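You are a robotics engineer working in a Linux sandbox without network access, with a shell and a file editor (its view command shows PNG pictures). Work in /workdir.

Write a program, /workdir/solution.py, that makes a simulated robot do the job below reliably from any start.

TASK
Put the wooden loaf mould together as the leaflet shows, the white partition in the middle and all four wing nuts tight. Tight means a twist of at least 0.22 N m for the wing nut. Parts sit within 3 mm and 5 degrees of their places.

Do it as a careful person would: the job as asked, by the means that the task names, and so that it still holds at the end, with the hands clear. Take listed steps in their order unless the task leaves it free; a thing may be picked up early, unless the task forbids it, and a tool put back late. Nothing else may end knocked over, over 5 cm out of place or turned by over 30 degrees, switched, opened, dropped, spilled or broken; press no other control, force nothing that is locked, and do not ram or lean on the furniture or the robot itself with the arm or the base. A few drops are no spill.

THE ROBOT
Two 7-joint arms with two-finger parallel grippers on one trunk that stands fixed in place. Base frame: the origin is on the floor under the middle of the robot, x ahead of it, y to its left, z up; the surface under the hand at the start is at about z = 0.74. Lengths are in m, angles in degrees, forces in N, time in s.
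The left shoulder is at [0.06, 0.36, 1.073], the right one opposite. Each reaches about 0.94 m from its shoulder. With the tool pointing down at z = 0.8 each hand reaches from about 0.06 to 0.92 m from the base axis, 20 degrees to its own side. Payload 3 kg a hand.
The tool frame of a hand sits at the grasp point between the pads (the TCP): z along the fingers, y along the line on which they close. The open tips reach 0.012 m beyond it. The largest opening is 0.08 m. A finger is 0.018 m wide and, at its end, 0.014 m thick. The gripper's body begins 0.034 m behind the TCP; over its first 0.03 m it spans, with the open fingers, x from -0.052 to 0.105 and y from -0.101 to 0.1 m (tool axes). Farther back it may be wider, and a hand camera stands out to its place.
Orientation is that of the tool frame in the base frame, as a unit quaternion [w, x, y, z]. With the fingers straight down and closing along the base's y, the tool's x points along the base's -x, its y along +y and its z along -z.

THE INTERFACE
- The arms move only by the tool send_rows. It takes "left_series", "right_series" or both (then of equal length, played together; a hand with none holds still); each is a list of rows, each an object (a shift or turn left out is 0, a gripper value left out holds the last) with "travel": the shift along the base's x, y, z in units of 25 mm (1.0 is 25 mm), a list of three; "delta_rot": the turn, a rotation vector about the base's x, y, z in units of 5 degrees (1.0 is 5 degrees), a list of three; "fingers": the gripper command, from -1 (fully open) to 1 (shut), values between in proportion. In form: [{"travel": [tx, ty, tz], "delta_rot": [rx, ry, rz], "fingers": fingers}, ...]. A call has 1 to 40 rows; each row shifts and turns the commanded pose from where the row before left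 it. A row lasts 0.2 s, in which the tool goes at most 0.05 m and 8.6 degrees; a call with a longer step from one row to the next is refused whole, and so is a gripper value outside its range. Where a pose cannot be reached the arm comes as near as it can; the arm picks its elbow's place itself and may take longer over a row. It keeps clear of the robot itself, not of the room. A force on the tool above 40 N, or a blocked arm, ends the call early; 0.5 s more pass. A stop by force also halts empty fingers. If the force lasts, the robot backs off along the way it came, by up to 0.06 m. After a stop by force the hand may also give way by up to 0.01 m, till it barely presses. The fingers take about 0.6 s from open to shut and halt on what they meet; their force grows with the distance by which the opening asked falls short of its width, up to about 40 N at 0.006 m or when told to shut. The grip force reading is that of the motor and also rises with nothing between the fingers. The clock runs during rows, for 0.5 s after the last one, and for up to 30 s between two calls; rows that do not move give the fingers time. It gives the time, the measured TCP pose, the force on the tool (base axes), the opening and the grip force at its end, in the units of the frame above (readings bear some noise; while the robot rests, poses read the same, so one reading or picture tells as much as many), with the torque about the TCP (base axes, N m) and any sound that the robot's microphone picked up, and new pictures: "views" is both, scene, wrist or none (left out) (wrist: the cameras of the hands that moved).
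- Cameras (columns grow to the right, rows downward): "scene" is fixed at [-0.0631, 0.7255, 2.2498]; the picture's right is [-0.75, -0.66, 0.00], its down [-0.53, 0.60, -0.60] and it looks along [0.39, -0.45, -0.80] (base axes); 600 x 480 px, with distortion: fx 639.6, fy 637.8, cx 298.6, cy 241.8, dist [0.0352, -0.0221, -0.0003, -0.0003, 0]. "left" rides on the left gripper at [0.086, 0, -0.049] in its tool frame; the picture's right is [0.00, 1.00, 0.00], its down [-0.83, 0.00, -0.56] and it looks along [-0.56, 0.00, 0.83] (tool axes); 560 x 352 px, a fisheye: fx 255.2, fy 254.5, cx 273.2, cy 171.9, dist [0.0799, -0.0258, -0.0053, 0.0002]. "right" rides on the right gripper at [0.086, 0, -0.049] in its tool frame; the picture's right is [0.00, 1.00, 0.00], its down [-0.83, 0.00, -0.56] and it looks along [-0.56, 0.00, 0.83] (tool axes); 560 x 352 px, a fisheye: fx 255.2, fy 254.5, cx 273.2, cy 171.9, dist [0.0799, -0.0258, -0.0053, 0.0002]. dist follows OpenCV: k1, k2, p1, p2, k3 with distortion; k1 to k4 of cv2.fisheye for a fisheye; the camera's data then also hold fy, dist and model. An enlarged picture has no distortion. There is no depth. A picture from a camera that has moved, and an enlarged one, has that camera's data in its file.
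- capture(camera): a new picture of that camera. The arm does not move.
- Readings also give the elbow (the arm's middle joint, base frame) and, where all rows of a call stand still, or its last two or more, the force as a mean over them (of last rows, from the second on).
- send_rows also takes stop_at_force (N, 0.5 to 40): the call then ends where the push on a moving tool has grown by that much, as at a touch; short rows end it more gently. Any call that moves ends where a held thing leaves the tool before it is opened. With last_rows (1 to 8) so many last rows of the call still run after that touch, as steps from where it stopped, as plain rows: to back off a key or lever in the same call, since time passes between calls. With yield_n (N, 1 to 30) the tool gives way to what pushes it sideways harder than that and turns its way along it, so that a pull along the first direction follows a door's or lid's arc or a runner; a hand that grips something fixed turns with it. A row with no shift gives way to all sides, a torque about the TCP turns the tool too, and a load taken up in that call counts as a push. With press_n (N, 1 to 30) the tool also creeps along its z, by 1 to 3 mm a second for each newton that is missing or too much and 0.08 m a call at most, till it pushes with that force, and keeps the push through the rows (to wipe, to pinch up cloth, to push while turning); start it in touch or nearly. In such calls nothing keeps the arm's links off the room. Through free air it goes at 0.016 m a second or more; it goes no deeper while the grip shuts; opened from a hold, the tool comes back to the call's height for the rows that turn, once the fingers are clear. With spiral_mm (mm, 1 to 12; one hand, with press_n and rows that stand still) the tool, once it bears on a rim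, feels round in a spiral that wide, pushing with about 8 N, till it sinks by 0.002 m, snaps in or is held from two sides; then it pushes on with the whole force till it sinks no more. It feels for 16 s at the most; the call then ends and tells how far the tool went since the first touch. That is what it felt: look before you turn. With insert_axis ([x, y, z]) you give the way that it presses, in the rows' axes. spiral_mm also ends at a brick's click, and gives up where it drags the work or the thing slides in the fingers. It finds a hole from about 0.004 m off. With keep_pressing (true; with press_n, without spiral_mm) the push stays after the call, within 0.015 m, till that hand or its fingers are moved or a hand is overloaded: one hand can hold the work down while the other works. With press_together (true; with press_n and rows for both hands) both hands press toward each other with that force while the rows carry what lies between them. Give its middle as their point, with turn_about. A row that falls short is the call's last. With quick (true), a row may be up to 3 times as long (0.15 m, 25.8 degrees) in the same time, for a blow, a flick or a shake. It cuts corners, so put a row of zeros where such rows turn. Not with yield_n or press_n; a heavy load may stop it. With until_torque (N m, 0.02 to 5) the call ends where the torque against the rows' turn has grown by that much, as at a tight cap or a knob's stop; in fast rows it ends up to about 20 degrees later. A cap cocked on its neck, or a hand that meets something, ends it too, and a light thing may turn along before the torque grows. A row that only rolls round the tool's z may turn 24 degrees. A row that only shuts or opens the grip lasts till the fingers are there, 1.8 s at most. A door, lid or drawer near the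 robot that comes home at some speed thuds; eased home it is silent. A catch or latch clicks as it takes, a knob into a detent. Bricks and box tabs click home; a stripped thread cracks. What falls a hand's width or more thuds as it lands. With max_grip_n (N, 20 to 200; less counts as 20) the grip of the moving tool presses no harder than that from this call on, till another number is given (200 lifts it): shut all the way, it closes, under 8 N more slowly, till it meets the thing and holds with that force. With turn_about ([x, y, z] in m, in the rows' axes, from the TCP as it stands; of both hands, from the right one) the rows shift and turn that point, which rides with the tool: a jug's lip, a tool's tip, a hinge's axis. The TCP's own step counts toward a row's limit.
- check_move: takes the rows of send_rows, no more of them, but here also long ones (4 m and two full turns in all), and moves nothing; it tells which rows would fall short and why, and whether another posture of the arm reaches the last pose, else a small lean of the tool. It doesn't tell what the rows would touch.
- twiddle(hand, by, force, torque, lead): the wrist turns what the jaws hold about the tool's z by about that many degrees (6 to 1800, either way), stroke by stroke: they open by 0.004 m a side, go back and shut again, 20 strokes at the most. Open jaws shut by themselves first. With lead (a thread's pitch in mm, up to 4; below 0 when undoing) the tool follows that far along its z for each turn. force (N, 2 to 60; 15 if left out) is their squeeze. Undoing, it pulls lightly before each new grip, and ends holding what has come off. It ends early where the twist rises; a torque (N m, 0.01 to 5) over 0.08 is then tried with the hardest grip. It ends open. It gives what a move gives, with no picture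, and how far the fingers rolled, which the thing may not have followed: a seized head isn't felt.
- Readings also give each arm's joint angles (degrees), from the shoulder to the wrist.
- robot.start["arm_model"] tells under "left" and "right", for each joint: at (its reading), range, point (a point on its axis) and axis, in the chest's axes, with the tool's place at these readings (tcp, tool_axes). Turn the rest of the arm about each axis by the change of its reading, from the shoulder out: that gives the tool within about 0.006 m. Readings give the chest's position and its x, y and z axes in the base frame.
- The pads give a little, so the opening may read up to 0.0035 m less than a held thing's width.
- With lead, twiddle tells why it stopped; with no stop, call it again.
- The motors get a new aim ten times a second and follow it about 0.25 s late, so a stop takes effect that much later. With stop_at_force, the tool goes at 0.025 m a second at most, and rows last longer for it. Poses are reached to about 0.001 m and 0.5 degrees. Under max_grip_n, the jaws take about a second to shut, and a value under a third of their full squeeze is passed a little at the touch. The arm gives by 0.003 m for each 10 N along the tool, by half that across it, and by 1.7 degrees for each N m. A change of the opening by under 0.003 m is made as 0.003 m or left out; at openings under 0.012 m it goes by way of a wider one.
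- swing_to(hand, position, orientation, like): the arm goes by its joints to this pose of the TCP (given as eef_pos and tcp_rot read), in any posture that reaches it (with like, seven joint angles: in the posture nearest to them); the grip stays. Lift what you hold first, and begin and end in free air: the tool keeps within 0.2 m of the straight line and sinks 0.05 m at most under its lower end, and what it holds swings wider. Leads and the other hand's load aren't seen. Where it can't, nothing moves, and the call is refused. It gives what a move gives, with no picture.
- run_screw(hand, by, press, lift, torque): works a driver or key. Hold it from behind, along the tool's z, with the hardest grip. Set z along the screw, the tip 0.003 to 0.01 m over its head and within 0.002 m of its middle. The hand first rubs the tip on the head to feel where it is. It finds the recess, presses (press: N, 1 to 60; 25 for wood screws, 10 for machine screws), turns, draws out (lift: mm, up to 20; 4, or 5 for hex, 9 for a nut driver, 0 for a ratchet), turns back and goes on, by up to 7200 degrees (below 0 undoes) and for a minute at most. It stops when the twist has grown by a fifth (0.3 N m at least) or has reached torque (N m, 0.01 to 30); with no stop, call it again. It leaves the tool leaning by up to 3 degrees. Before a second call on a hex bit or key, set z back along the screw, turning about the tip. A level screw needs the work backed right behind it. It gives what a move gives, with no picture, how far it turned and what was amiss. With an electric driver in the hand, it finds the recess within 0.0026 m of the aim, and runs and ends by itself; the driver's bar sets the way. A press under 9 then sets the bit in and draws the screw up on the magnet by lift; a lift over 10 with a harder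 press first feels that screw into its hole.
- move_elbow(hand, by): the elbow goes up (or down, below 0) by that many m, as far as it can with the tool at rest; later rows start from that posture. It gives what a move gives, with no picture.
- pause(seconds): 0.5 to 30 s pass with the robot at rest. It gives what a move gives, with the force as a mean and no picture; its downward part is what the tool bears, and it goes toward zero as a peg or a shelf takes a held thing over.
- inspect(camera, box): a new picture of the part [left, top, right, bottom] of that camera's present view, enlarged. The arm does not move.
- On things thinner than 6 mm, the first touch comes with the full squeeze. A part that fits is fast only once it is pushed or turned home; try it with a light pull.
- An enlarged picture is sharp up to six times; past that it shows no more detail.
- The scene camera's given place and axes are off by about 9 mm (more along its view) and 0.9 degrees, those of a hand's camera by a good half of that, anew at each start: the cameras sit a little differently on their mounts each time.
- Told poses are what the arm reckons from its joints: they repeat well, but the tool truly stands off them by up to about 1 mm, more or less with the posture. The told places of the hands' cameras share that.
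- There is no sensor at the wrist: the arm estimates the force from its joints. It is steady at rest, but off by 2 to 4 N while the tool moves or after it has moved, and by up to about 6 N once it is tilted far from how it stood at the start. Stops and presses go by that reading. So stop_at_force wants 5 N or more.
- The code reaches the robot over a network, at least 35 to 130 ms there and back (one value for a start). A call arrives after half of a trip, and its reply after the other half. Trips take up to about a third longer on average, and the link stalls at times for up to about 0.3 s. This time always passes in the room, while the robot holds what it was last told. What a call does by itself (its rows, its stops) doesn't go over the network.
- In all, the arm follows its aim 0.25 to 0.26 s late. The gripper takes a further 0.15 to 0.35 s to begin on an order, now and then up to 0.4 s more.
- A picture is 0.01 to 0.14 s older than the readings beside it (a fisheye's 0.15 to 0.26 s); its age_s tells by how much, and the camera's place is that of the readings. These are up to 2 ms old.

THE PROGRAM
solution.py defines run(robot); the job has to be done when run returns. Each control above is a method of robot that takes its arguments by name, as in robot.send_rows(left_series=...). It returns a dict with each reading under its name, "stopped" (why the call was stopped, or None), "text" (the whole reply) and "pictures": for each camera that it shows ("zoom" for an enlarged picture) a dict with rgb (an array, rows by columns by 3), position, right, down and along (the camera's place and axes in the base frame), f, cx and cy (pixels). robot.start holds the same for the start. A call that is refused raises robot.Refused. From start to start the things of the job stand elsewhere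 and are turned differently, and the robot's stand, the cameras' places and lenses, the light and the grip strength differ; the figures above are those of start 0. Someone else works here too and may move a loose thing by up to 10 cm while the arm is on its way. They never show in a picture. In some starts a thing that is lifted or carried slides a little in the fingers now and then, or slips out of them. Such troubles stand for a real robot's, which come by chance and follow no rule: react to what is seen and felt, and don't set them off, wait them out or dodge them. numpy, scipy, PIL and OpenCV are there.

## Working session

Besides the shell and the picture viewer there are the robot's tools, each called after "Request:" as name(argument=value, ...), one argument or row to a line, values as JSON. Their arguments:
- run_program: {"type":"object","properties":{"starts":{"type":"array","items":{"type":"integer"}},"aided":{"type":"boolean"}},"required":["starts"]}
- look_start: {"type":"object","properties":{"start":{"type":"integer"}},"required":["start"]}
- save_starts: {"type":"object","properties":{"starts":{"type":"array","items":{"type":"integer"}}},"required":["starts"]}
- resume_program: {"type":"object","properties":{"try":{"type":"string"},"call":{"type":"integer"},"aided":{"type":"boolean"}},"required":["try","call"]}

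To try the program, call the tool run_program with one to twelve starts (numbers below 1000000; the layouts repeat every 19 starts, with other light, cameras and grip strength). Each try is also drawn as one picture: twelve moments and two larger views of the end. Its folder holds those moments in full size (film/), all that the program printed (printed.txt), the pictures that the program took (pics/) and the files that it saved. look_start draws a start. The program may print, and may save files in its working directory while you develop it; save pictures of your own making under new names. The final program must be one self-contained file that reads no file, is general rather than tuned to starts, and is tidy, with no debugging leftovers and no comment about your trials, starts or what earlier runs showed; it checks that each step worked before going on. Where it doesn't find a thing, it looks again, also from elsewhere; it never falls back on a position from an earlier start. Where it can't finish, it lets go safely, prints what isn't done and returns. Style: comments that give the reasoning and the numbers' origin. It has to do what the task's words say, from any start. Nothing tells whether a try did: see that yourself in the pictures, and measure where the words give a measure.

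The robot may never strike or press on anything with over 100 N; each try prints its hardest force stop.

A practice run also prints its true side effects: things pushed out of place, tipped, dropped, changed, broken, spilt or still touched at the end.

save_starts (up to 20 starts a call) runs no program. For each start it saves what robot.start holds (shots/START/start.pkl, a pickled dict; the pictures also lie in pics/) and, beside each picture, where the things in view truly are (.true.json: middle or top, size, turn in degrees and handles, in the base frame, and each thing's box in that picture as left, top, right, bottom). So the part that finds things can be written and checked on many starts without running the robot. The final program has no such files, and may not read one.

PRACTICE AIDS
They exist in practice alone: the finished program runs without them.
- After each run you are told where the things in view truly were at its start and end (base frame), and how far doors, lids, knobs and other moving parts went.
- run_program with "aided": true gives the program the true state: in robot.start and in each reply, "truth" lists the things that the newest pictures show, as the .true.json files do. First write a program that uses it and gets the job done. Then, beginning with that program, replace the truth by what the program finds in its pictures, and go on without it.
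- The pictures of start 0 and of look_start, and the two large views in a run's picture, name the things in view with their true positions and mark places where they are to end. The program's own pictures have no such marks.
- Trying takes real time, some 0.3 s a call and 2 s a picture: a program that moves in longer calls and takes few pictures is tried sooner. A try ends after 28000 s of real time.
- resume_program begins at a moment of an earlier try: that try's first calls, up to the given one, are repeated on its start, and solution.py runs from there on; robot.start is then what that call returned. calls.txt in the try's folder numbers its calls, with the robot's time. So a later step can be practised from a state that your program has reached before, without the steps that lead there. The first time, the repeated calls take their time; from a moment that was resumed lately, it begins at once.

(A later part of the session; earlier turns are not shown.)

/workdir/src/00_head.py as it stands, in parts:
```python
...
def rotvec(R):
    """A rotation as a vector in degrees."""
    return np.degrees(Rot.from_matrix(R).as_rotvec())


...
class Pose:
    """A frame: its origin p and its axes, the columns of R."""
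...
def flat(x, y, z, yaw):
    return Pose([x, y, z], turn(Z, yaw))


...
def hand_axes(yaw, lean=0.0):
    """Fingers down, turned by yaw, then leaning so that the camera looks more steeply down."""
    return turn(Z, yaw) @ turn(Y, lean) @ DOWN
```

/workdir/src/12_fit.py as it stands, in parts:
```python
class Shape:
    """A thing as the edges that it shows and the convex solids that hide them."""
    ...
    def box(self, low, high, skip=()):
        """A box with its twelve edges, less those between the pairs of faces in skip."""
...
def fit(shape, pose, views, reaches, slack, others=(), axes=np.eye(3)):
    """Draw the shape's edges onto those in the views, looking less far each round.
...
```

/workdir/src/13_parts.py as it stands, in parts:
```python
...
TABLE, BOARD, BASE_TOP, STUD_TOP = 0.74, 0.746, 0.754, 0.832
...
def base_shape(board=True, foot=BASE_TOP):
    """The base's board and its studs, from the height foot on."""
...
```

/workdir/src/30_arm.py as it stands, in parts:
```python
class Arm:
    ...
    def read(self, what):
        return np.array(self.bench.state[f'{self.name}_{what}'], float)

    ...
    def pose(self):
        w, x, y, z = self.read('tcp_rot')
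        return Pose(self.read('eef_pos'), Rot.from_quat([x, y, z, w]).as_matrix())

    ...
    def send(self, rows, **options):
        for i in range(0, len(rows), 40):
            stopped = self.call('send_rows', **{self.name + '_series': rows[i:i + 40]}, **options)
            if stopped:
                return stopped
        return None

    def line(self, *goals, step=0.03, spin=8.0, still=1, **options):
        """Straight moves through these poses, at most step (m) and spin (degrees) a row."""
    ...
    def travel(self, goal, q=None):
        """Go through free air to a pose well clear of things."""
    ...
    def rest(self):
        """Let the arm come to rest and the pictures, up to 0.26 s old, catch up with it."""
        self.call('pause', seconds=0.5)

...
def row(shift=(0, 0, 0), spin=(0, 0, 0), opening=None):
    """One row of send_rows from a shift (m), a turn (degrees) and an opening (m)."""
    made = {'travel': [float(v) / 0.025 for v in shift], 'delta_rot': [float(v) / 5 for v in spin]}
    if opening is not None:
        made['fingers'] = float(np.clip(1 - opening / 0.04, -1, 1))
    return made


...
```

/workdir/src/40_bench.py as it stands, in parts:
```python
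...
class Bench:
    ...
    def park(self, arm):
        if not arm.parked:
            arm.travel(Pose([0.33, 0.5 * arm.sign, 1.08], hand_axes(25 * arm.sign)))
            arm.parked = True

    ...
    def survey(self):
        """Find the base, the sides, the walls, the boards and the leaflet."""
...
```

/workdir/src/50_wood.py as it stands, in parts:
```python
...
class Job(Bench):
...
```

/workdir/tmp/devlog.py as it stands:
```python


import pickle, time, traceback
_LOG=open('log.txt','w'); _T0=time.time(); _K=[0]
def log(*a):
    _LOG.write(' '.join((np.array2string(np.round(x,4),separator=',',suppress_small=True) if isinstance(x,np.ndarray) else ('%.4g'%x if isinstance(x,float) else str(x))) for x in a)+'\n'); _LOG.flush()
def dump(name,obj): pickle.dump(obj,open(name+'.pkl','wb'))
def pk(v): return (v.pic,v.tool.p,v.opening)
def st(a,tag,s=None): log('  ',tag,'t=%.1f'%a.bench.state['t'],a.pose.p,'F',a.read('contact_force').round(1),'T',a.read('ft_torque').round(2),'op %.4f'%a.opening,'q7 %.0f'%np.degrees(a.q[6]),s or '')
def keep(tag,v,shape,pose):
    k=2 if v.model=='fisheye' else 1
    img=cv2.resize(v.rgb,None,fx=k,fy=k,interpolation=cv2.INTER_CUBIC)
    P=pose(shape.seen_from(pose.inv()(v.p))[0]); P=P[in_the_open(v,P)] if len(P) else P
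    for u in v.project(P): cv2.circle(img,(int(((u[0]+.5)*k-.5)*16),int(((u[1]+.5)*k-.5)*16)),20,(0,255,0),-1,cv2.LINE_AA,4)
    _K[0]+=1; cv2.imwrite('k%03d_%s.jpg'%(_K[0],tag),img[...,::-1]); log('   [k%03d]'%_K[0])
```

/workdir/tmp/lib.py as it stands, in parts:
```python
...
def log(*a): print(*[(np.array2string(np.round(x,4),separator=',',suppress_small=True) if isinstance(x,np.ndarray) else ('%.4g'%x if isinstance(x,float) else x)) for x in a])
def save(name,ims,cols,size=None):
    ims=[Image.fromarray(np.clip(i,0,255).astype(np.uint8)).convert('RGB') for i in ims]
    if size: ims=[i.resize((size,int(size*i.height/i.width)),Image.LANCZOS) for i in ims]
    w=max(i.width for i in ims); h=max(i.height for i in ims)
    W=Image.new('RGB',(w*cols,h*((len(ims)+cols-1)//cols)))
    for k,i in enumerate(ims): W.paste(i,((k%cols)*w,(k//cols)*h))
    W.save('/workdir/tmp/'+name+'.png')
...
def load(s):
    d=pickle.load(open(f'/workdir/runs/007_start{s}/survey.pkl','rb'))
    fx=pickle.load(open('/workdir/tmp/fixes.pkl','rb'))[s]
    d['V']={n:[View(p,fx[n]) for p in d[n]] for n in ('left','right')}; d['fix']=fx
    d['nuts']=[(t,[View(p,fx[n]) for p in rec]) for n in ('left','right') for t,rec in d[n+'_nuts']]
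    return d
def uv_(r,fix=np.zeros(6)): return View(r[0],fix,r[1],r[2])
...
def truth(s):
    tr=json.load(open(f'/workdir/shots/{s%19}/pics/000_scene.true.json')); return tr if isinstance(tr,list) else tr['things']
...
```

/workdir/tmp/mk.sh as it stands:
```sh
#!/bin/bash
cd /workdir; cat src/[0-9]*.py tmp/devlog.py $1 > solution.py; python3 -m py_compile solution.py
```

Request:
run_program(
  starts=[4,8,10,14],
)

```text
start 4: the program ran to its end; ended at 193 s after 113 calls; force stops 0; side effects: lm side1 is still touched; picture: runs/013_start4/film.png
truly, at the start (base frame, m): studded base board middle [0.521, -0.084, 0.786], turned 3.0 degrees; grooved side middle [0.447, 0.201, 0.779], turned -97.0 degrees; end wall middle [0.546, 0.231, 0.779], turned -101.0 degrees; grooved side middle [0.479, -0.268, 0.779], turned -6.0 degrees; end wall middle [0.511, -0.349, 0.779], turned -96.0 degrees; loaf partition middle [0.503, -0.418, 0.779], turned -96.0 degrees; wing nut middle [0.584, 0.19, 0.752], turned 23.0 degrees; wing nut middle [0.639, 0.266, 0.752], turned -80.0 degrees; wing nut middle [0.388, -0.308, 0.752], turned -6.0 degrees; wing nut middle [0.405, -0.43, 0.752], turned -98.0 degrees; left mould parts board middle [0.501, 0.209, 0.749], turned -101.0 degrees; right mould parts board middle [0.472, -0.34, 0.749], turned -96.0 degrees; loaf mould leaflet middle [0.801, 0.065, 0.873], turned -94.0 degrees
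truly, at the end (base frame, m): studded base board middle [0.522, -0.084, 0.786], turned 3.0 degrees; grooved side middle [0.52, -0.031, 0.79], turned -177.0 degrees; end wall middle [0.546, 0.231, 0.779], turned -101.0 degrees; grooved side middle [0.522, -0.091, 0.893], turned 3.0 degrees; end wall middle [0.511, -0.349, 0.779], turned -96.0 degrees; loaf partition middle [0.503, -0.418, 0.779], turned -96.0 degrees; wing nut middle [0.585, 0.191, 0.752], turned 23.0 degrees; wing nut middle [0.388, -0.308, 0.752], turned -6.0 degrees; wing nut middle [0.405, -0.43, 0.752], turned -98.0 degrees; right mould parts board middle [0.472, -0.34, 0.749], turned -96.0 degrees; loaf mould leaflet middle [0.801, 0.065, 0.873], turned -94.0 degrees; left mould parts board middle [0.501, 0.209, 0.749], turned -101.0 degrees

start 8: the program ran to its end; ended at 173 s after 109 calls; force stops 0; side effects: lm side1 is still touched; picture: runs/013_start8/film.png
truly, at the start (base frame, m): studded base board middle [0.571, 0.087, 0.786], turned 80.0 degrees; grooved side middle [0.495, 0.32, 0.779], turned -2.0 degrees; end wall middle [0.538, 0.421, 0.779], turned -92.0 degrees; grooved side middle [0.51, -0.166, 0.779], turned -8.0 degrees; end wall middle [0.539, -0.248, 0.779], turned -98.0 degrees; loaf partition middle [0.529, -0.317, 0.779], turned -98.0 degrees; wing nut middle [0.421, 0.24, 0.746], turned 104.0 degrees; wing nut middle [0.428, 0.516, 0.746], turned 52.0 degrees; wing nut middle [0.633, -0.244, 0.752], turned 161.0 degrees; wing nut middle [0.428, -0.321, 0.752], turned -38.0 degrees; right mould parts board middle [0.5, -0.238, 0.749], turned -98.0 degrees; loaf mould leaflet middle [0.832, 0.192, 0.873], turned -76.0 degrees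; left mould parts board middle [0.497, 0.392, 0.749], turned -92.0 degrees
truly, at the end (base frame, m): studded base board middle [0.57, 0.087, 0.786], turned 80.0 degrees; grooved side middle [0.518, 0.097, 0.79], turned -100.0 degrees; end wall middle [0.538, 0.421, 0.779], turned -92.0 degrees; grooved side middle [0.576, 0.085, 0.894], turned 79.0 degrees; end wall middle [0.539, -0.248, 0.779], turned -98.0 degrees; loaf partition middle [0.529, -0.317, 0.779], turned -98.0 degrees; wing nut middle [0.42, 0.241, 0.746], turned 104.0 degrees; wing nut middle [0.428, 0.516, 0.746], turned 52.0 degrees; wing nut middle [0.428, -0.321, 0.752], turned -38.0 degrees; loaf mould leaflet middle [0.832, 0.192, 0.873], turned -76.0 degrees; left mould parts board middle [0.497, 0.392, 0.749], turned -92.0 degrees; right mould parts board middle [0.5, -0.238, 0.749], turned -98.0 degrees

start 10: the program ran to its end; ended at 200 s after 127 calls; force stops 0; side effects: lm side1 is still touched; picture: runs/013_start10/film.png
truly, at the start (base frame, m): studded base board middle [0.622, -0.049, 0.786], turned 89.0 degrees; grooved side middle [0.463, 0.139, 0.779], turned -113.0 degrees; end wall middle [0.615, 0.29, 0.779], turned -90.0 degrees; grooved side middle [0.602, -0.286, 0.779], turned -13.0 degrees; end wall middle [0.624, -0.37, 0.779], turned -103.0 degrees; loaf partition middle [0.609, -0.438, 0.779], turned -103.0 degrees; wing nut middle [0.707, 0.279, 0.752], turned 21.0 degrees; wing nut middle [0.703, 0.329, 0.752], turned 153.0 degrees; wing nut middle [0.455, -0.161, 0.746], turned -19.0 degrees; wing nut middle [0.533, -0.377, 0.752], turned 30.0 degrees; right mould parts board middle [0.586, -0.356, 0.749], turned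 -103.0 degrees; left mould parts board middle [0.574, 0.26, 0.749], turned -90.0 degrees
truly, at the end (base frame, m): studded base board middle [0.622, -0.05, 0.786], turned 89.0 degrees; grooved side middle [0.569, -0.049, 0.79], turned -91.0 degrees; end wall middle [0.615, 0.29, 0.779], turned -90.0 degrees; grooved side middle [0.628, -0.049, 0.892], turned 88.0 degrees; end wall middle [0.624, -0.37, 0.779], turned -103.0 degrees; loaf partition middle [0.609, -0.438, 0.779], turned -103.0 degrees; wing nut middle [0.704, 0.328, 0.752], turned 153.0 degrees; wing nut middle [0.455, -0.161, 0.746], turned -19.0 degrees; wing nut middle [0.533, -0.377, 0.752], turned 30.0 degrees; loaf mould leaflet middle [0.925, -0.145, 0.873], turned -90.0 degrees; right mould parts board middle [0.586, -0.356, 0.749], turned -103.0 degrees; left mould parts board middle [0.574, 0.26, 0.749], turned -90.0 degrees

start 14: the program ran to its end; ended at 178 s after 110 calls; force stops 0; side effects: lm side1 is still touched; picture: runs/013_start14/film.png
truly, at the start (base frame, m): studded base board middle [0.579, -0.022, 0.786], turned 165.0 degrees; grooved side middle [0.669, 0.232, 0.779], turned 3.0 degrees; end wall middle [0.618, 0.268, 0.779], turned -86.0 degrees; grooved side middle [0.531, -0.294, 0.779], turned 13.0 degrees; end wall middle [0.587, -0.36, 0.779], turned -77.0 degrees; loaf partition middle [0.603, -0.428, 0.779], turned -77.0 degrees; wing nut middle [0.707, 0.301, 0.752], turned 120.0 degrees; wing nut middle [0.573, 0.336, 0.752], turned 170.0 degrees; wing nut middle [0.383, -0.38, 0.748], turned -111.0 degrees; wing nut middle [0.405, -0.473, 0.746], turned 59.0 degrees; left mould parts board middle [0.58, 0.235,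 0.749], turned -86.0 degrees; right mould parts board middle [0.547, -0.364, 0.749], turned -77.0 degrees
truly, at the end (base frame, m): studded base board middle [0.579, -0.021, 0.786], turned 165.0 degrees; grooved side middle [0.593, 0.03, 0.79], turned 165.0 degrees; end wall middle [0.618, 0.268, 0.779], turned -86.0 degrees; grooved side middle [0.578, -0.026, 0.894], turned -15.0 degrees; end wall middle [0.587, -0.36, 0.779], turned -77.0 degrees; loaf partition middle [0.603, -0.428, 0.779], turned -77.0 degrees; wing nut middle [0.708, 0.3, 0.752], turned 120.0 degrees; wing nut middle [0.573, 0.336, 0.752], turned 170.0 degrees; wing nut middle [0.383, -0.38, 0.748], turned -111.0 degrees; wing nut middle [0.405, -0.473, 0.746], turned 59.0 degrees; left mould parts board middle [0.58, 0.235, 0.749], turned -86.0 degrees; loaf mould leaflet middle [0.906, -0.061, 0.873], turned -92.0 degrees; right mould parts board middle [0.547, -0.364, 0.749], turned -77.0 degrees
```

```bash
cd /workdir; cat runs/013_start4/log.txt | cut -c1-170; tail -n 25 runs/013_start10/log.txt | cut -c1-170
```

```text
   travel t 4.2 [0.33,0.5 ,1.08] off 0.3606 0.2397 [ 8.,-1.,-7., 0.,-6., 1., 5.] None
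   travel t 7.9 [ 0.33,-0.5 , 1.08] off 0.8485 0.241 [ 3.,-1.,-2., 0.,-2.,-0., 2.] None
fix left [-0.0037, 0.0041, 0.0014,-0.0066,-0.0076, 0.0061] 1273
   travel t 49.2 [0.33,0.5 ,1.08] off 0.995 0.3649 [ 8.,-1.,-7.,-0.,-6., 1., 5.] None
fix right [-0.0006, 0.0021,-0.0022,-0.0021, 0.0086,-0.0037] 874
found side [0.4464,0.2009,0.7455] -96.97 0.7488
found side [ 0.4795,-0.2679, 0.7449] -6.07 0.712
found base [ 0.5209,-0.0838, 0.7417] 3.411 0.682
found end wall [ 0.5108,-0.3487, 0.7444] 174.1 0.6759
found end wall [0.5464,0.2318,0.7453] 168.5 0.6703
found partition [ 0.504 ,-0.4191, 0.7444] 174 0.6628
found board [0.5002,0.21  ,0.7397] -11.16 0.7221
found board [ 0.4718,-0.3396, 0.7389] -6.074 0.7174
found leaflet [0.7791,0.0478,0.8751] -93.88 1
side left [0.   ,0.   ,0.053] 0.04
   travel t 107.5 [ 0.33,-0.5 , 1.08] off 0.7681 0.3269 [ 7.,-1.,-7.,-0.,-5., 1., 4.] None
   travel t 114.1 [0.4467,0.2009,0.8885] off 0.7713 0.22 [ 27.,  0.,-27.,  0., -2., -0.,  1.] None
   refit side [0.0467,0.1652,0.1969] [-0.05, 0.01, 0.03] 0.7226 87
   [k001]
   settle 1.112 0.2174 3
   at part t=126.8 [0.446 ,0.2018,0.7991] F [-1.7, 0.8,-0.8] T [-0.29,-0.37, 0.2 ] op 0.0400 q7 -69 
   shut t=128.0 [0.4463,0.2019,0.7993] F [0.2,1.5,0. ] T [-0.07,-0.42, 0.26] op 0.0241 q7 -70 
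   hold [-1.7593, 0.0908, 1.0356] [ 0.06, 0.22,-0.11] 0.7249 33 op 0.0241
   [k002]
   travel t 136.1 [ 0.5222,-0.0768, 0.9138] off 0.7377 0.5725 [-7., 1., 7., 0.,-4., 0., 3.] None
   hold [-0.4768, 0.0578,-0.254 ] [ 0.04,-0.2 , 0.  ] 0.6709 34 op 0.0241
   [k003]
   refit base [ 0.3542,-0.5804,-0.0052] [-0.  ,-0.  ,-0.27] 0.7562 33
   [k004]
   settle 0.5599 0.3227 3
   push 1.0 t=147.5 [ 0.5207,-0.0321, 0.8106] F [-0.2, 0.9,-4.2] T [-0.31,-0.28, 0.07] op 0.0241 q7 -124 stopped in row 19 (l
side right [0.   ,0.   ,0.053] 0.04
   travel t 161.8 [0.33,0.5 ,1.08] off 2.211 0.2657 [-5., 1., 5., 0., 4.,-0.,-3.] None
   travel t 168.5 [ 0.4796,-0.2679, 0.8879] off 0.864 0.2307 [ 49.,  0.,-49.,  0., -0., -0., -0.] None
   refit side [-0.5347, 0.4796, 0.3835] [0.  ,0.06,0.09] 0.8013 90
   [k005]
   settle 1.088 0.3356 3
   at part t=181.7 [ 0.4789,-0.268 , 0.7982] F [-0.2, 0.5,-1.3] T [-0.08,-0.18, 0.34] op 0.0400 q7 -183 
   shut t=182.9 [ 0.4788,-0.2681, 0.7983] F [ 0.2,-0.6, 0.3] T [-0.1 ,-0.1 , 0.29] op 0.0241 q7 -183 
   hold [ 0.2668,-0.0624,-0.2296] [-0.05,-0.42, 0.03] 0.8801 34 op 0.0241
   [k006]
   travel t 189.6 [ 0.5213,-0.0906, 0.9125] off 0.6641 0.1081 [ 46.,  2.,-45., -0., 15.,  1.,-11.] None
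   hold [-0.6133,-0.0887, 0.3622] [-0.06, 0.34,-0.04] 0.7021 34 op 0.0238
   [k007]
   refit base [0.,0.,0.] [0.,0.,0.] 0 0
Traceback (most recent call last):
  File "solution.py", line 1236, in run
    for s,k in zip(sides,(r,-r)): j.put_side(s,k)
                                  ~~~~~~~~~~^^^^^
  File "solution.py", line 1169, in put_side
    raise Trouble('the base has been moved')
<run_path>.Trouble: the base has been moved

   [k008]
   settle 0.526 0.5851 3
   push 1.3 t=164.0 [ 0.5706,-0.0494, 0.8091] F [ 1.4,-0.7,-1.5] T [-0.09, 0.12, 0.07] op 0.0240 q7 -56 stopped in row 19 (l
side right [0.   ,0.   ,0.053] 0.04
   travel t 173.8 [0.33,0.5 ,1.08] off 0.9539 0.3325 [ 18., -4.,-15., -1.,-12.,  3., 11.] None
   travel t 178 [ 0.602 ,-0.2864, 0.8878] off 0.8497 0.2303 [ 2.,-0.,-2.,-0., 1., 0.,-0.] None
   refit side [-0.0883, 0.3807, 0.3489] [-0.  ,-0.  ,-0.07] 0.7429 92
   [k009]
   settle 0.4307 0.2369 3
   at part t=188.4 [ 0.6019,-0.2862, 0.7979] F [ 1.4,-0.3, 0.8] T [-0.18,-0.08, 0.12] op 0.0401 q7 21 
   shut t=189.6 [ 0.6019,-0.2859, 0.798 ] F [1.4,0.9,0.9] T [-0.17,-0.12, 0.11] op 0.0240 q7 21 
   hold [ 0.0327, 0.0568,-0.6728] [ 0.04,-0.18,-0.02] 0.8142 37 op 0.024
   [k010]
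   travel t 198.8 [ 0.6292,-0.0494, 0.9107] off 1.543 0.2032 [-8., 1., 9., 0.,-6., 0., 4.] None
   hold [-0.6141,-0.0382,-0.1359] [-0.03,-0.05, 0.01] 0.7512 37 op 0.024
   [k011]
   refit base [0.,0.,0.] [0.,0.,0.] 0 0
Traceback (most recent call last):
  File "solution.py", line 1236, in run
    for s,k in zip(sides,(r,-r)): j.put_side(s,k)
                                  ~~~~~~~~~~^^^^^
  File "solution.py", line 1169, in put_side
    raise Trouble('the base has been moved')
<run_path>.Trouble: the base has been moved
```

```bash
cd /workdir; cat > tmp/m.py <<'E'
import sys,glob
from PIL import Image
d=sys.argv[1]; cols=int(sys.argv[2]); size=int(sys.argv[3]); fs=[]
for k in sys.argv[4:]: fs+=sorted(glob.glob(f'/workdir/runs/{d}/k{k}*.jpg')) if k[0].isdigit() and '/' not in k else sorted(glob.glob(f'/workdir/runs/{d}/k*{k}.jpg')) if '/' not in k else sorted(glob.glob('/workdir/runs/'+k))
ims=[Image.open(f).convert('RGB') for f in fs]; ims=[i.resize((size,int(size*i.height/i.width)),Image.LANCZOS) for i in ims]
h=max(i.height for i in ims); W=Image.new('RGB',(size*cols,h*((len(ims)+cols-1)//cols)))
for k,i in enumerate(ims): W.paste(i,((k%cols)*size,(k//cols)*h))
W.save('/workdir/tmp/a.png'); print([f.split('/')[-1] for f in fs])
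E
python3 tmp/m.py 013_start4 2 760 001 002 004 007
cat > tmp/t29.py <<'E'
exec(open('/workdir/tmp/lib.py').read())
for s in (4,8,10,14):
    V=[uv_(r,f) for r,f in pickle.load(open(f'/workdir/runs/013_start{s}/survey.pkl','rb'))]
    t=[t for t in truth(s) if 'studded' in t['name']][0]; P=flat(*t['centre'][:2],0.755,t['yaw'])
    S=Shape(0.004); S.box([-.145,-.07,-0.015],[.145,.07,0],[{'-z',s} for s in ('-x','+x','-y','+y')]+[{a,b} for a in ('-x','+x') for b in ('-y','+y')])
    p,sup,n=fit(S,P,V,(0.003,0.002,0.001),(0.003,0.003,0.003,.1,.1,1))
    p2,sup2,n2=fit(base_shape(False),flat(*t['centre'][:2],TABLE,t['yaw']),V,(0.003,0.002,0.001),(0.003,0.003,0.003,.1,.1,1))
    log(s,p.p,sup,n,'studs',p2.p,sup2)
E
python3 tmp/t29.py
```

```text
['k001_take.jpg', 'k002_hold.jpg', 'k004_base.jpg', 'k007_hold.jpg']
4 [ 0.5204,-0.0839, 0.7554] 0.7328 2624 studs [ 0.5211,-0.084 , 0.74  ] 0.6205
8 [0.5706,0.0871,0.7565] 0.7277 2673 studs [0.5708,0.0873,0.7398] 0.6461
10 [ 0.6215,-0.0491, 0.7547] 0.7003 2758 studs [ 0.622 ,-0.049 , 0.7386] 0.5609
14 [ 0.5794,-0.0224, 0.7563] 0.7443 2670 studs [ 0.5798,-0.0221, 0.7398] 0.5596
```

View /workdir/tmp/a.png

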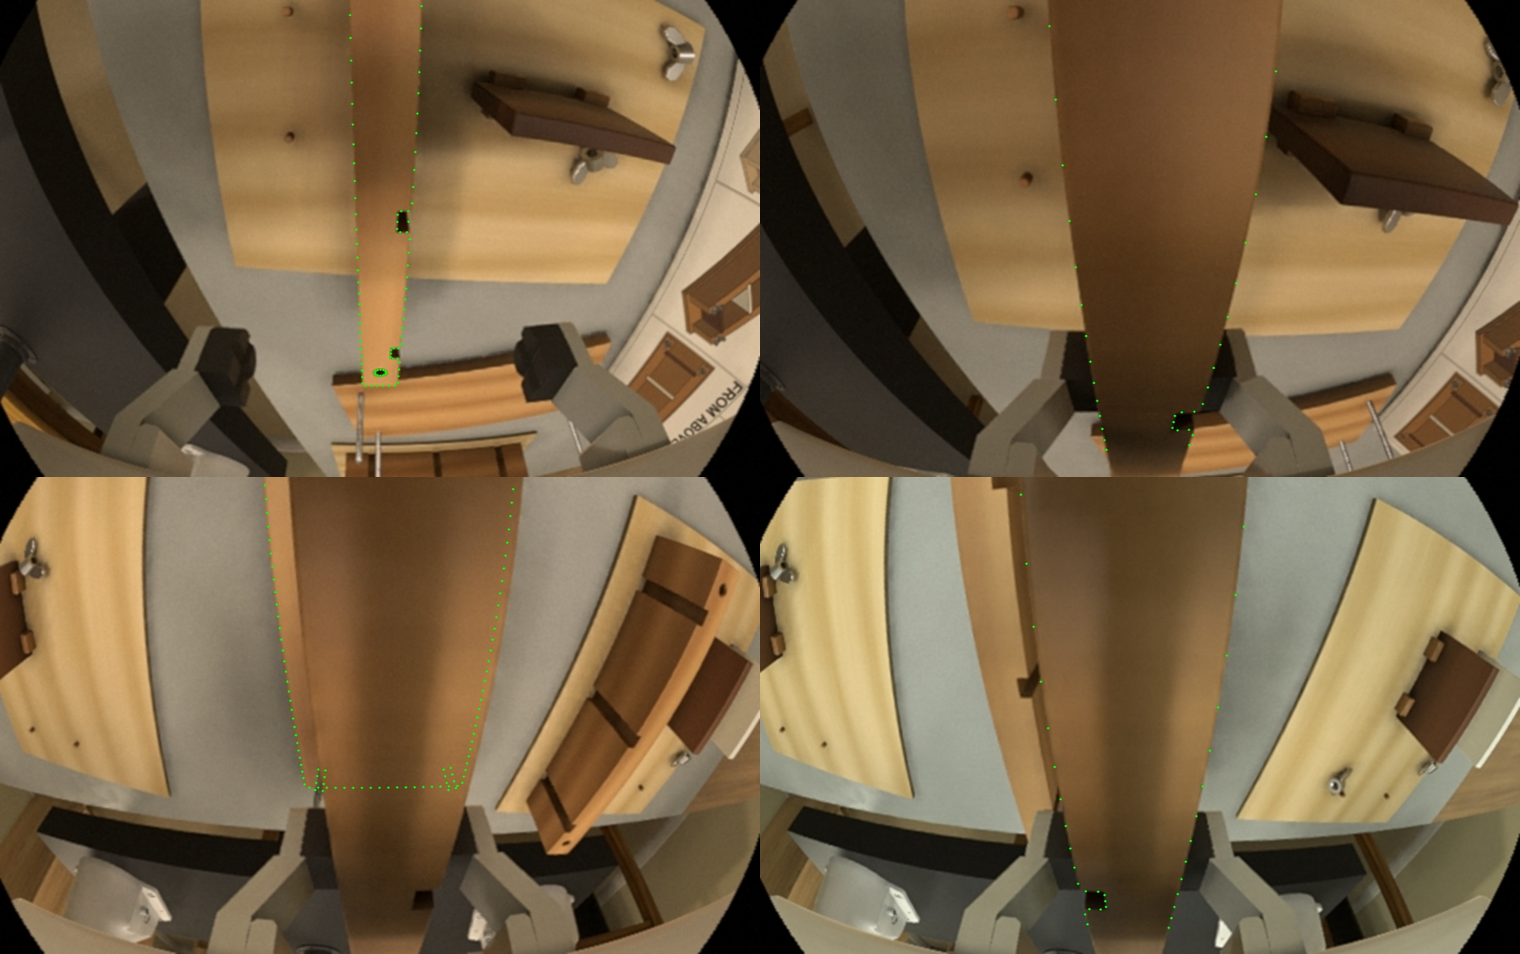

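```bash
cd /workdir; cat > tmp/e5.py <<'E'
def run(robot):
    j=Job(robot); a=j.arms[0]; j.park(j.arms[1])
    for G in (Pose([0.6,0.05,0.95],hand_axes(30)),Pose([0.7,0.3,0.95],hand_axes(-70))):
        a.travel(G)
        def show(tag): log(tag,'t %.1f'%j.state['t'],((a.pose.p-G.p)*1000).round(2),rotvec(a.pose.R@G.R.T).round(2))
        show('arrive')
        for i in range(2): a.rest(); show('rest')
        for i in range(2): a.send([row()]); show('zero')
        for ax,nm in ((X,'x'),(Y,'y'),(Z,'z')):
            for d in (.4,.4,.4,-.4,-.4,-.4):
                a.send([row(ax*d/1000),row()]); show('%s%+.1f'%(nm,d))
        for d in (.3,.3,.3,-.3,-.3,-.3):
            a.send([row(spin=Z*d),row()]); show('rz%+.1f'%d)
        for d in (.3,.3,-.3,-.3):
            a.send([row(spin=X*d),row()]); show('rx%+.1f'%d)
        for i in range(5):
            a.line(G,still=2); show('fix')
        for i in range(3):
            a.send([row(-Z*0.004)]*2+[row()]); show('down8')
        for i in range(3):
            a.send([row(Z*0.004)]*2,stop_at_force=10); show('up8 saf')
E
tmp/mk.sh tmp/e5.py
```

```text
(no output)
```

Request:
run_program(
  starts=[4],
)

```text
start 4: the program ran to its end; ended at 102 s after 89 calls; force stops 0; side effects: none; picture: runs/014_start4/film.png
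truly, at the start (base frame, m): studded base board middle [0.521, -0.084, 0.786], turned 3.0 degrees; grooved side middle [0.447, 0.201, 0.779], turned -97.0 degrees; end wall middle [0.546, 0.231, 0.779], turned -101.0 degrees; grooved side middle [0.479, -0.268, 0.779], turned -6.0 degrees; end wall middle [0.511, -0.349, 0.779], turned -96.0 degrees; loaf partition middle [0.503, -0.418, 0.779], turned -96.0 degrees; wing nut middle [0.584, 0.19, 0.752], turned 23.0 degrees; wing nut middle [0.639, 0.266, 0.752], turned -80.0 degrees; wing nut middle [0.388, -0.308, 0.752], turned -6.0 degrees; wing nut middle [0.405, -0.43, 0.752], turned -98.0 degrees; left mould parts board middle [0.501, 0.209, 0.749], turned -101.0 degrees; right mould parts board middle [0.472, -0.34, 0.749], turned -96.0 degrees; loaf mould leaflet middle [0.801, 0.065, 0.873], turned -94.0 degrees
truly, at the end (base frame, m): studded base board middle [0.521, -0.084, 0.786], turned 3.0 degrees; grooved side middle [0.447, 0.201, 0.779], turned -97.0 degrees; end wall middle [0.546, 0.231, 0.779], turned -101.0 degrees; grooved side middle [0.479, -0.268, 0.779], turned -6.0 degrees; end wall middle [0.511, -0.349, 0.779], turned -96.0 degrees; loaf partition middle [0.503, -0.418, 0.779], turned -96.0 degrees; wing nut middle [0.584, 0.19, 0.752], turned 23.0 degrees; wing nut middle [0.639, 0.266, 0.752], turned -80.0 degrees; wing nut middle [0.388, -0.308, 0.752], turned -6.0 degrees; wing nut middle [0.405, -0.43, 0.752], turned -98.0 degrees; loaf mould leaflet middle [0.801, 0.065, 0.873], turned -94.0 degrees; left mould parts board middle [0.501, 0.209, 0.749], turned -101.0 degrees; right mould parts board middle [0.472, -0.34, 0.749], turned -96.0 degrees
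```

```bash
cd /workdir; cat runs/014_start4/log.txt
```

```text
   travel t 3.6 [ 0.33,-0.5 , 1.08] off 0.3162 0.3325 [ 3.,-0.,-3.,-0.,-2., 0., 2.] None
   travel t 6.7 [0.6 ,0.05,0.95] off 1.068 0.2568 [ 5.,-0.,-5., 0., 2.,-0.,-1.] None
arrive t 6.7 [-0.7, 0.7,-0.4] [ 0.25,-0.05, 0.02]
rest t 7.8 [-0.7, 0.7,-0.4] [ 0.25,-0.05, 0.02]
rest t 8.9 [-0.7, 0.7,-0.4] [ 0.25,-0.05, 0.02]
zero t 9.7 [-0.7, 0.7,-0.4] [ 0.25,-0.05, 0.02]
zero t 10.5 [-0.7, 0.7,-0.4] [ 0.25,-0.05, 0.02]
x+0.4 t 11.5 [ 0. , 0. ,-0.8] [ 0.25,-0.05,-0.09]
x+0.4 t 12.5 [ 1. , 0.7,-0.6] [ 0.25,-0.05, 0.02]
x+0.4 t 13.5 [ 1. , 0.6,-0.6] [ 0.25,-0.05, 0.02]
x-0.4 t 14.5 [ 1. , 0.6,-0.6] [ 0.25,-0.05, 0.02]
x-0.4 t 15.5 [ 0.2,-0.3,-0.6] [ 0.25,-0.05,-0.09]
x-0.4 t 16.6 [ 0.2,-0.2,-0.5] [ 0.25,-0.05, 0.02]
y+0.4 t 17.6 [ 0.3,-0.2,-0.6] [ 0.25,-0.05, 0.02]
y+0.4 t 18.6 [ 0. , 1.3,-0.7] [ 0.25,-0.05, 0.02]
y+0.4 t 19.6 [-0.1, 1.2,-0.7] [ 0.25,-0.05, 0.02]
y-0.4 t 20.6 [-0.1, 1.2,-0.7] [ 0.25,-0.05, 0.02]
y-0.4 t 21.6 [-0.1, 1.2,-0.7] [ 0.25,-0.05, 0.02]
y-0.4 t 22.6 [-0.1,-0.1,-0.5] [ 0.25,-0.05,-0.09]
z+0.4 t 23.6 [ 0. ,-0.3, 0.6] [ 0.25,-0.05, 0.02]
z+0.4 t 24.6 [ 0. ,-0.3, 0.6] [ 0.25,-0.05, 0.02]
z+0.4 t 25.6 [ 0. ,-0.3, 0.6] [ 0.25,-0.05, 0.02]
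z-0.4 t 26.6 [ 0. ,-0.3, 0.6] [ 0.25,-0.05, 0.02]
z-0.4 t 27.7 [ 0. ,-0.3, 0.6] [ 0.25,-0.05, 0.02]
z-0.4 t 28.7 [ 0. ,-0.3, 0.6] [ 0.25,-0.05, 0.02]
rz+0.3 t 29.7 [ 0.1,-0.2,-0.8] [ 0.25,-0.05, 0.38]
rz+0.3 t 30.7 [ 0.1,-0.1,-0.7] [ 0.25,-0.05, 0.38]
rz+0.3 t 31.7 [ 0.1,-0.2,-0.7] [ 0.25,-0.05, 0.96]
rz-0.3 t 32.7 [ 0.1,-0.2,-0.7] [ 0.25,-0.05, 0.85]
rz-0.3 t 33.8 [ 0.1,-0.2,-0.7] [ 0.25,-0.05, 0.38]
rz-0.3 t 34.9 [ 0.1,-0.2,-0.7] [ 0.25,-0.05, 0.38]
rx+0.3 t 35.9 [ 0.1,-0.2,-0.7] [ 0.25,-0.05,-0.09]
rx+0.3 t 36.9 [ 0.1,-0.2,-0.7] [ 0.25,-0.05,-0.09]
rx-0.3 t 37.9 [ 0.1,-0.2,-0.7] [ 0.25,-0.05,-0.09]
rx-0.3 t 38.9 [ 0.1,-0.2,-0.7] [ 0.25,-0.05,-0.09]
fix t 40.1 [ 0.1,-0.3, 0.3] [-0.2 , 0.3 ,-0.09]
fix t 41.3 [-0.4, 0.2,-0.1] [-0.08,-0.14, 0.27]
fix t 42.5 [-0.4, 0.2,-0.1] [-0.08,-0.14, 0.27]
fix t 43.7 [0.6,0. ,0.3] [-0.08,-0.14,-0.2 ]
fix t 45.0 [0.2,0.7,0.2] [ 0.19, 0.17,-0.2 ]
down8 t 46.2 [ 0. , 0.7,-8.2] [ 0.27, 0.31,-0.2 ]
down8 t 47.4 [  0.1,  0.4,-15.8] [ 0.16, 0.28,-0.2 ]
down8 t 48.6 [  0.2,  0.6,-24.4] [ 0.27, 0.31,-0.2 ]
up8 saf t 49.6 [  0.2,  0.7,-15.9] [ 0.16, 0.28,-0.2 ]
up8 saf t 50.7 [ 0. , 0.6,-7.4] [ 0.3, 0.2,-0.2]
up8 saf t 51.7 [-0.1, 0.7, 0. ] [ 0.16, 0.28,-0.2 ]
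   travel t 57.2 [0.7 ,0.3 ,0.95] off 0.8246 0.4295 [-10.,  1., 11., -0., -6.,  1.,  4.] None
arrive t 57.2 [0.8,0. ,0.2] [-0.19, 0.13, 0.36]
rest t 58.3 [0.8,0. ,0.2] [-0.19, 0.13, 0.36]
rest t 59.4 [0.8,0. ,0.2] [-0.19, 0.13, 0.36]
zero t 60.2 [0.8,0. ,0.2] [-0.19, 0.13, 0.36]
zero t 61.0 [0.8,0. ,0.2] [-0.19, 0.13, 0.36]
x+0.4 t 62.0 [0.8,0. ,0.2] [-0.19, 0.13, 0.36]
x+0.4 t 63.2 [1.4,0.5,0.2] [-0.19, 0.13, 0.36]
x+0.4 t 64.2 [ 2.1,-0.3, 0.3] [-0.19, 0.13, 0.36]
x-0.4 t 65.2 [ 2.1,-0.3, 0.3] [-0.19, 0.13, 0.36]
x-0.4 t 66.2 [1.6,0. ,0.2] [-0.19, 0.13, 0.36]
x-0.4 t 67.2 [1.6,0. ,0.1] [-0.19, 0.13, 0.36]
y+0.4 t 68.3 [0.9,0.9,0.2] [-0.19, 0.13, 0.36]
y+0.4 t 69.3 [0.9,0.8,0.1] [-0.19, 0.13, 0.36]
y+0.4 t 70.3 [0.9,0.8,0.2] [-0.19, 0.13, 0.36]
y-0.4 t 71.3 [0.9,0.8,0.1] [-0.19, 0.13, 0.36]
y-0.4 t 72.3 [0.9,0.8,0.2] [-0.19, 0.13, 0.36]
y-0.4 t 73.3 [0.9,0.1,0.1] [-0.19, 0.13, 0.36]
z+0.4 t 74.3 [0.9,0.1,0.1] [-0.19, 0.13, 0.36]
z+0.4 t 75.3 [0.8,0.2,1.3] [-0.19, 0.13, 0.36]
z+0.4 t 76.3 [0.8,0.2,1.2] [-0.19, 0.13, 0.36]
z-0.4 t 77.4 [0.8,0.2,1.2] [-0.19, 0.13, 0.36]
z-0.4 t 78.4 [0.8,0.4,0.2] [-0.19, 0.13, 0.36]
z-0.4 t 79.4 [0.8,0.3,0.2] [-0.19, 0.13, 0.36]
rz+0.3 t 80.4 [0.8,0.3,0.2] [-0.19, 0.13, 0.36]
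rz+0.3 t 81.4 [0.8,0.3,0.2] [-0.19, 0.13, 0.78]
rz+0.3 t 82.5 [0.8,0.3,0.2] [-0.19, 0.13, 0.78]
rz-0.3 t 83.5 [0.8,0.3,0.2] [-0.19, 0.13, 0.78]
rz-0.3 t 84.5 [0.8,0.4,0.3] [-0.19, 0.13, 0.36]
rz-0.3 t 85.5 [0.8,0.4,0.2] [-0.19, 0.13, 0.36]
rx+0.3 t 86.5 [0.8,0.2,0.3] [ 0.19,-0.13, 0.36]
rx+0.3 t 87.5 [0.8,0.2,0.2] [0.54,0.18,0.36]
rx-0.3 t 88.6 [0.8,0.2,0.3] [0.54,0.18,0.36]
rx-0.3 t 89.6 [0.8,0.5,0.4] [-0.19, 0.13, 0.36]
fix t 90.8 [ 0.1,-0.4,-0.6] [ 0.22,-0.29,-0.21]
fix t 92.0 [ 0.1,-0.5, 0.4] [-0.19, 0.13,-0.21]
fix t 93.2 [-0.4, 0.6, 0.3] [-0.19, 0.13, 0.27]
fix t 94.4 [ 0.3,-0.5,-0.7] [ 0.22,-0.29,-0.21]
fix t 95.6 [-0.5, 0.6, 0.4] [-0.19, 0.13, 0.36]
down8 t 96.9 [-0.4, 0.4,-8.1] [-0.19, 0.13, 0.36]
down8 t 98.1 [ -0.3,  0.5,-15.9] [-0.19, 0.13, 0.36]
down8 t 99.3 [ -0.2,  0.6,-23.5] [-0.19, 0.13, 0.36]
up8 saf t 100.3 [  0. ,  0.7,-15.8] [-0.19, 0.13, 0.36]
up8 saf t 101.4 [-0.3, 0.6,-7.3] [-0.19, 0.13, 0.36]
up8 saf t 102.4 [-0.1, 0.6, 0.1] [-0.19, 0.13, 0.36]
```

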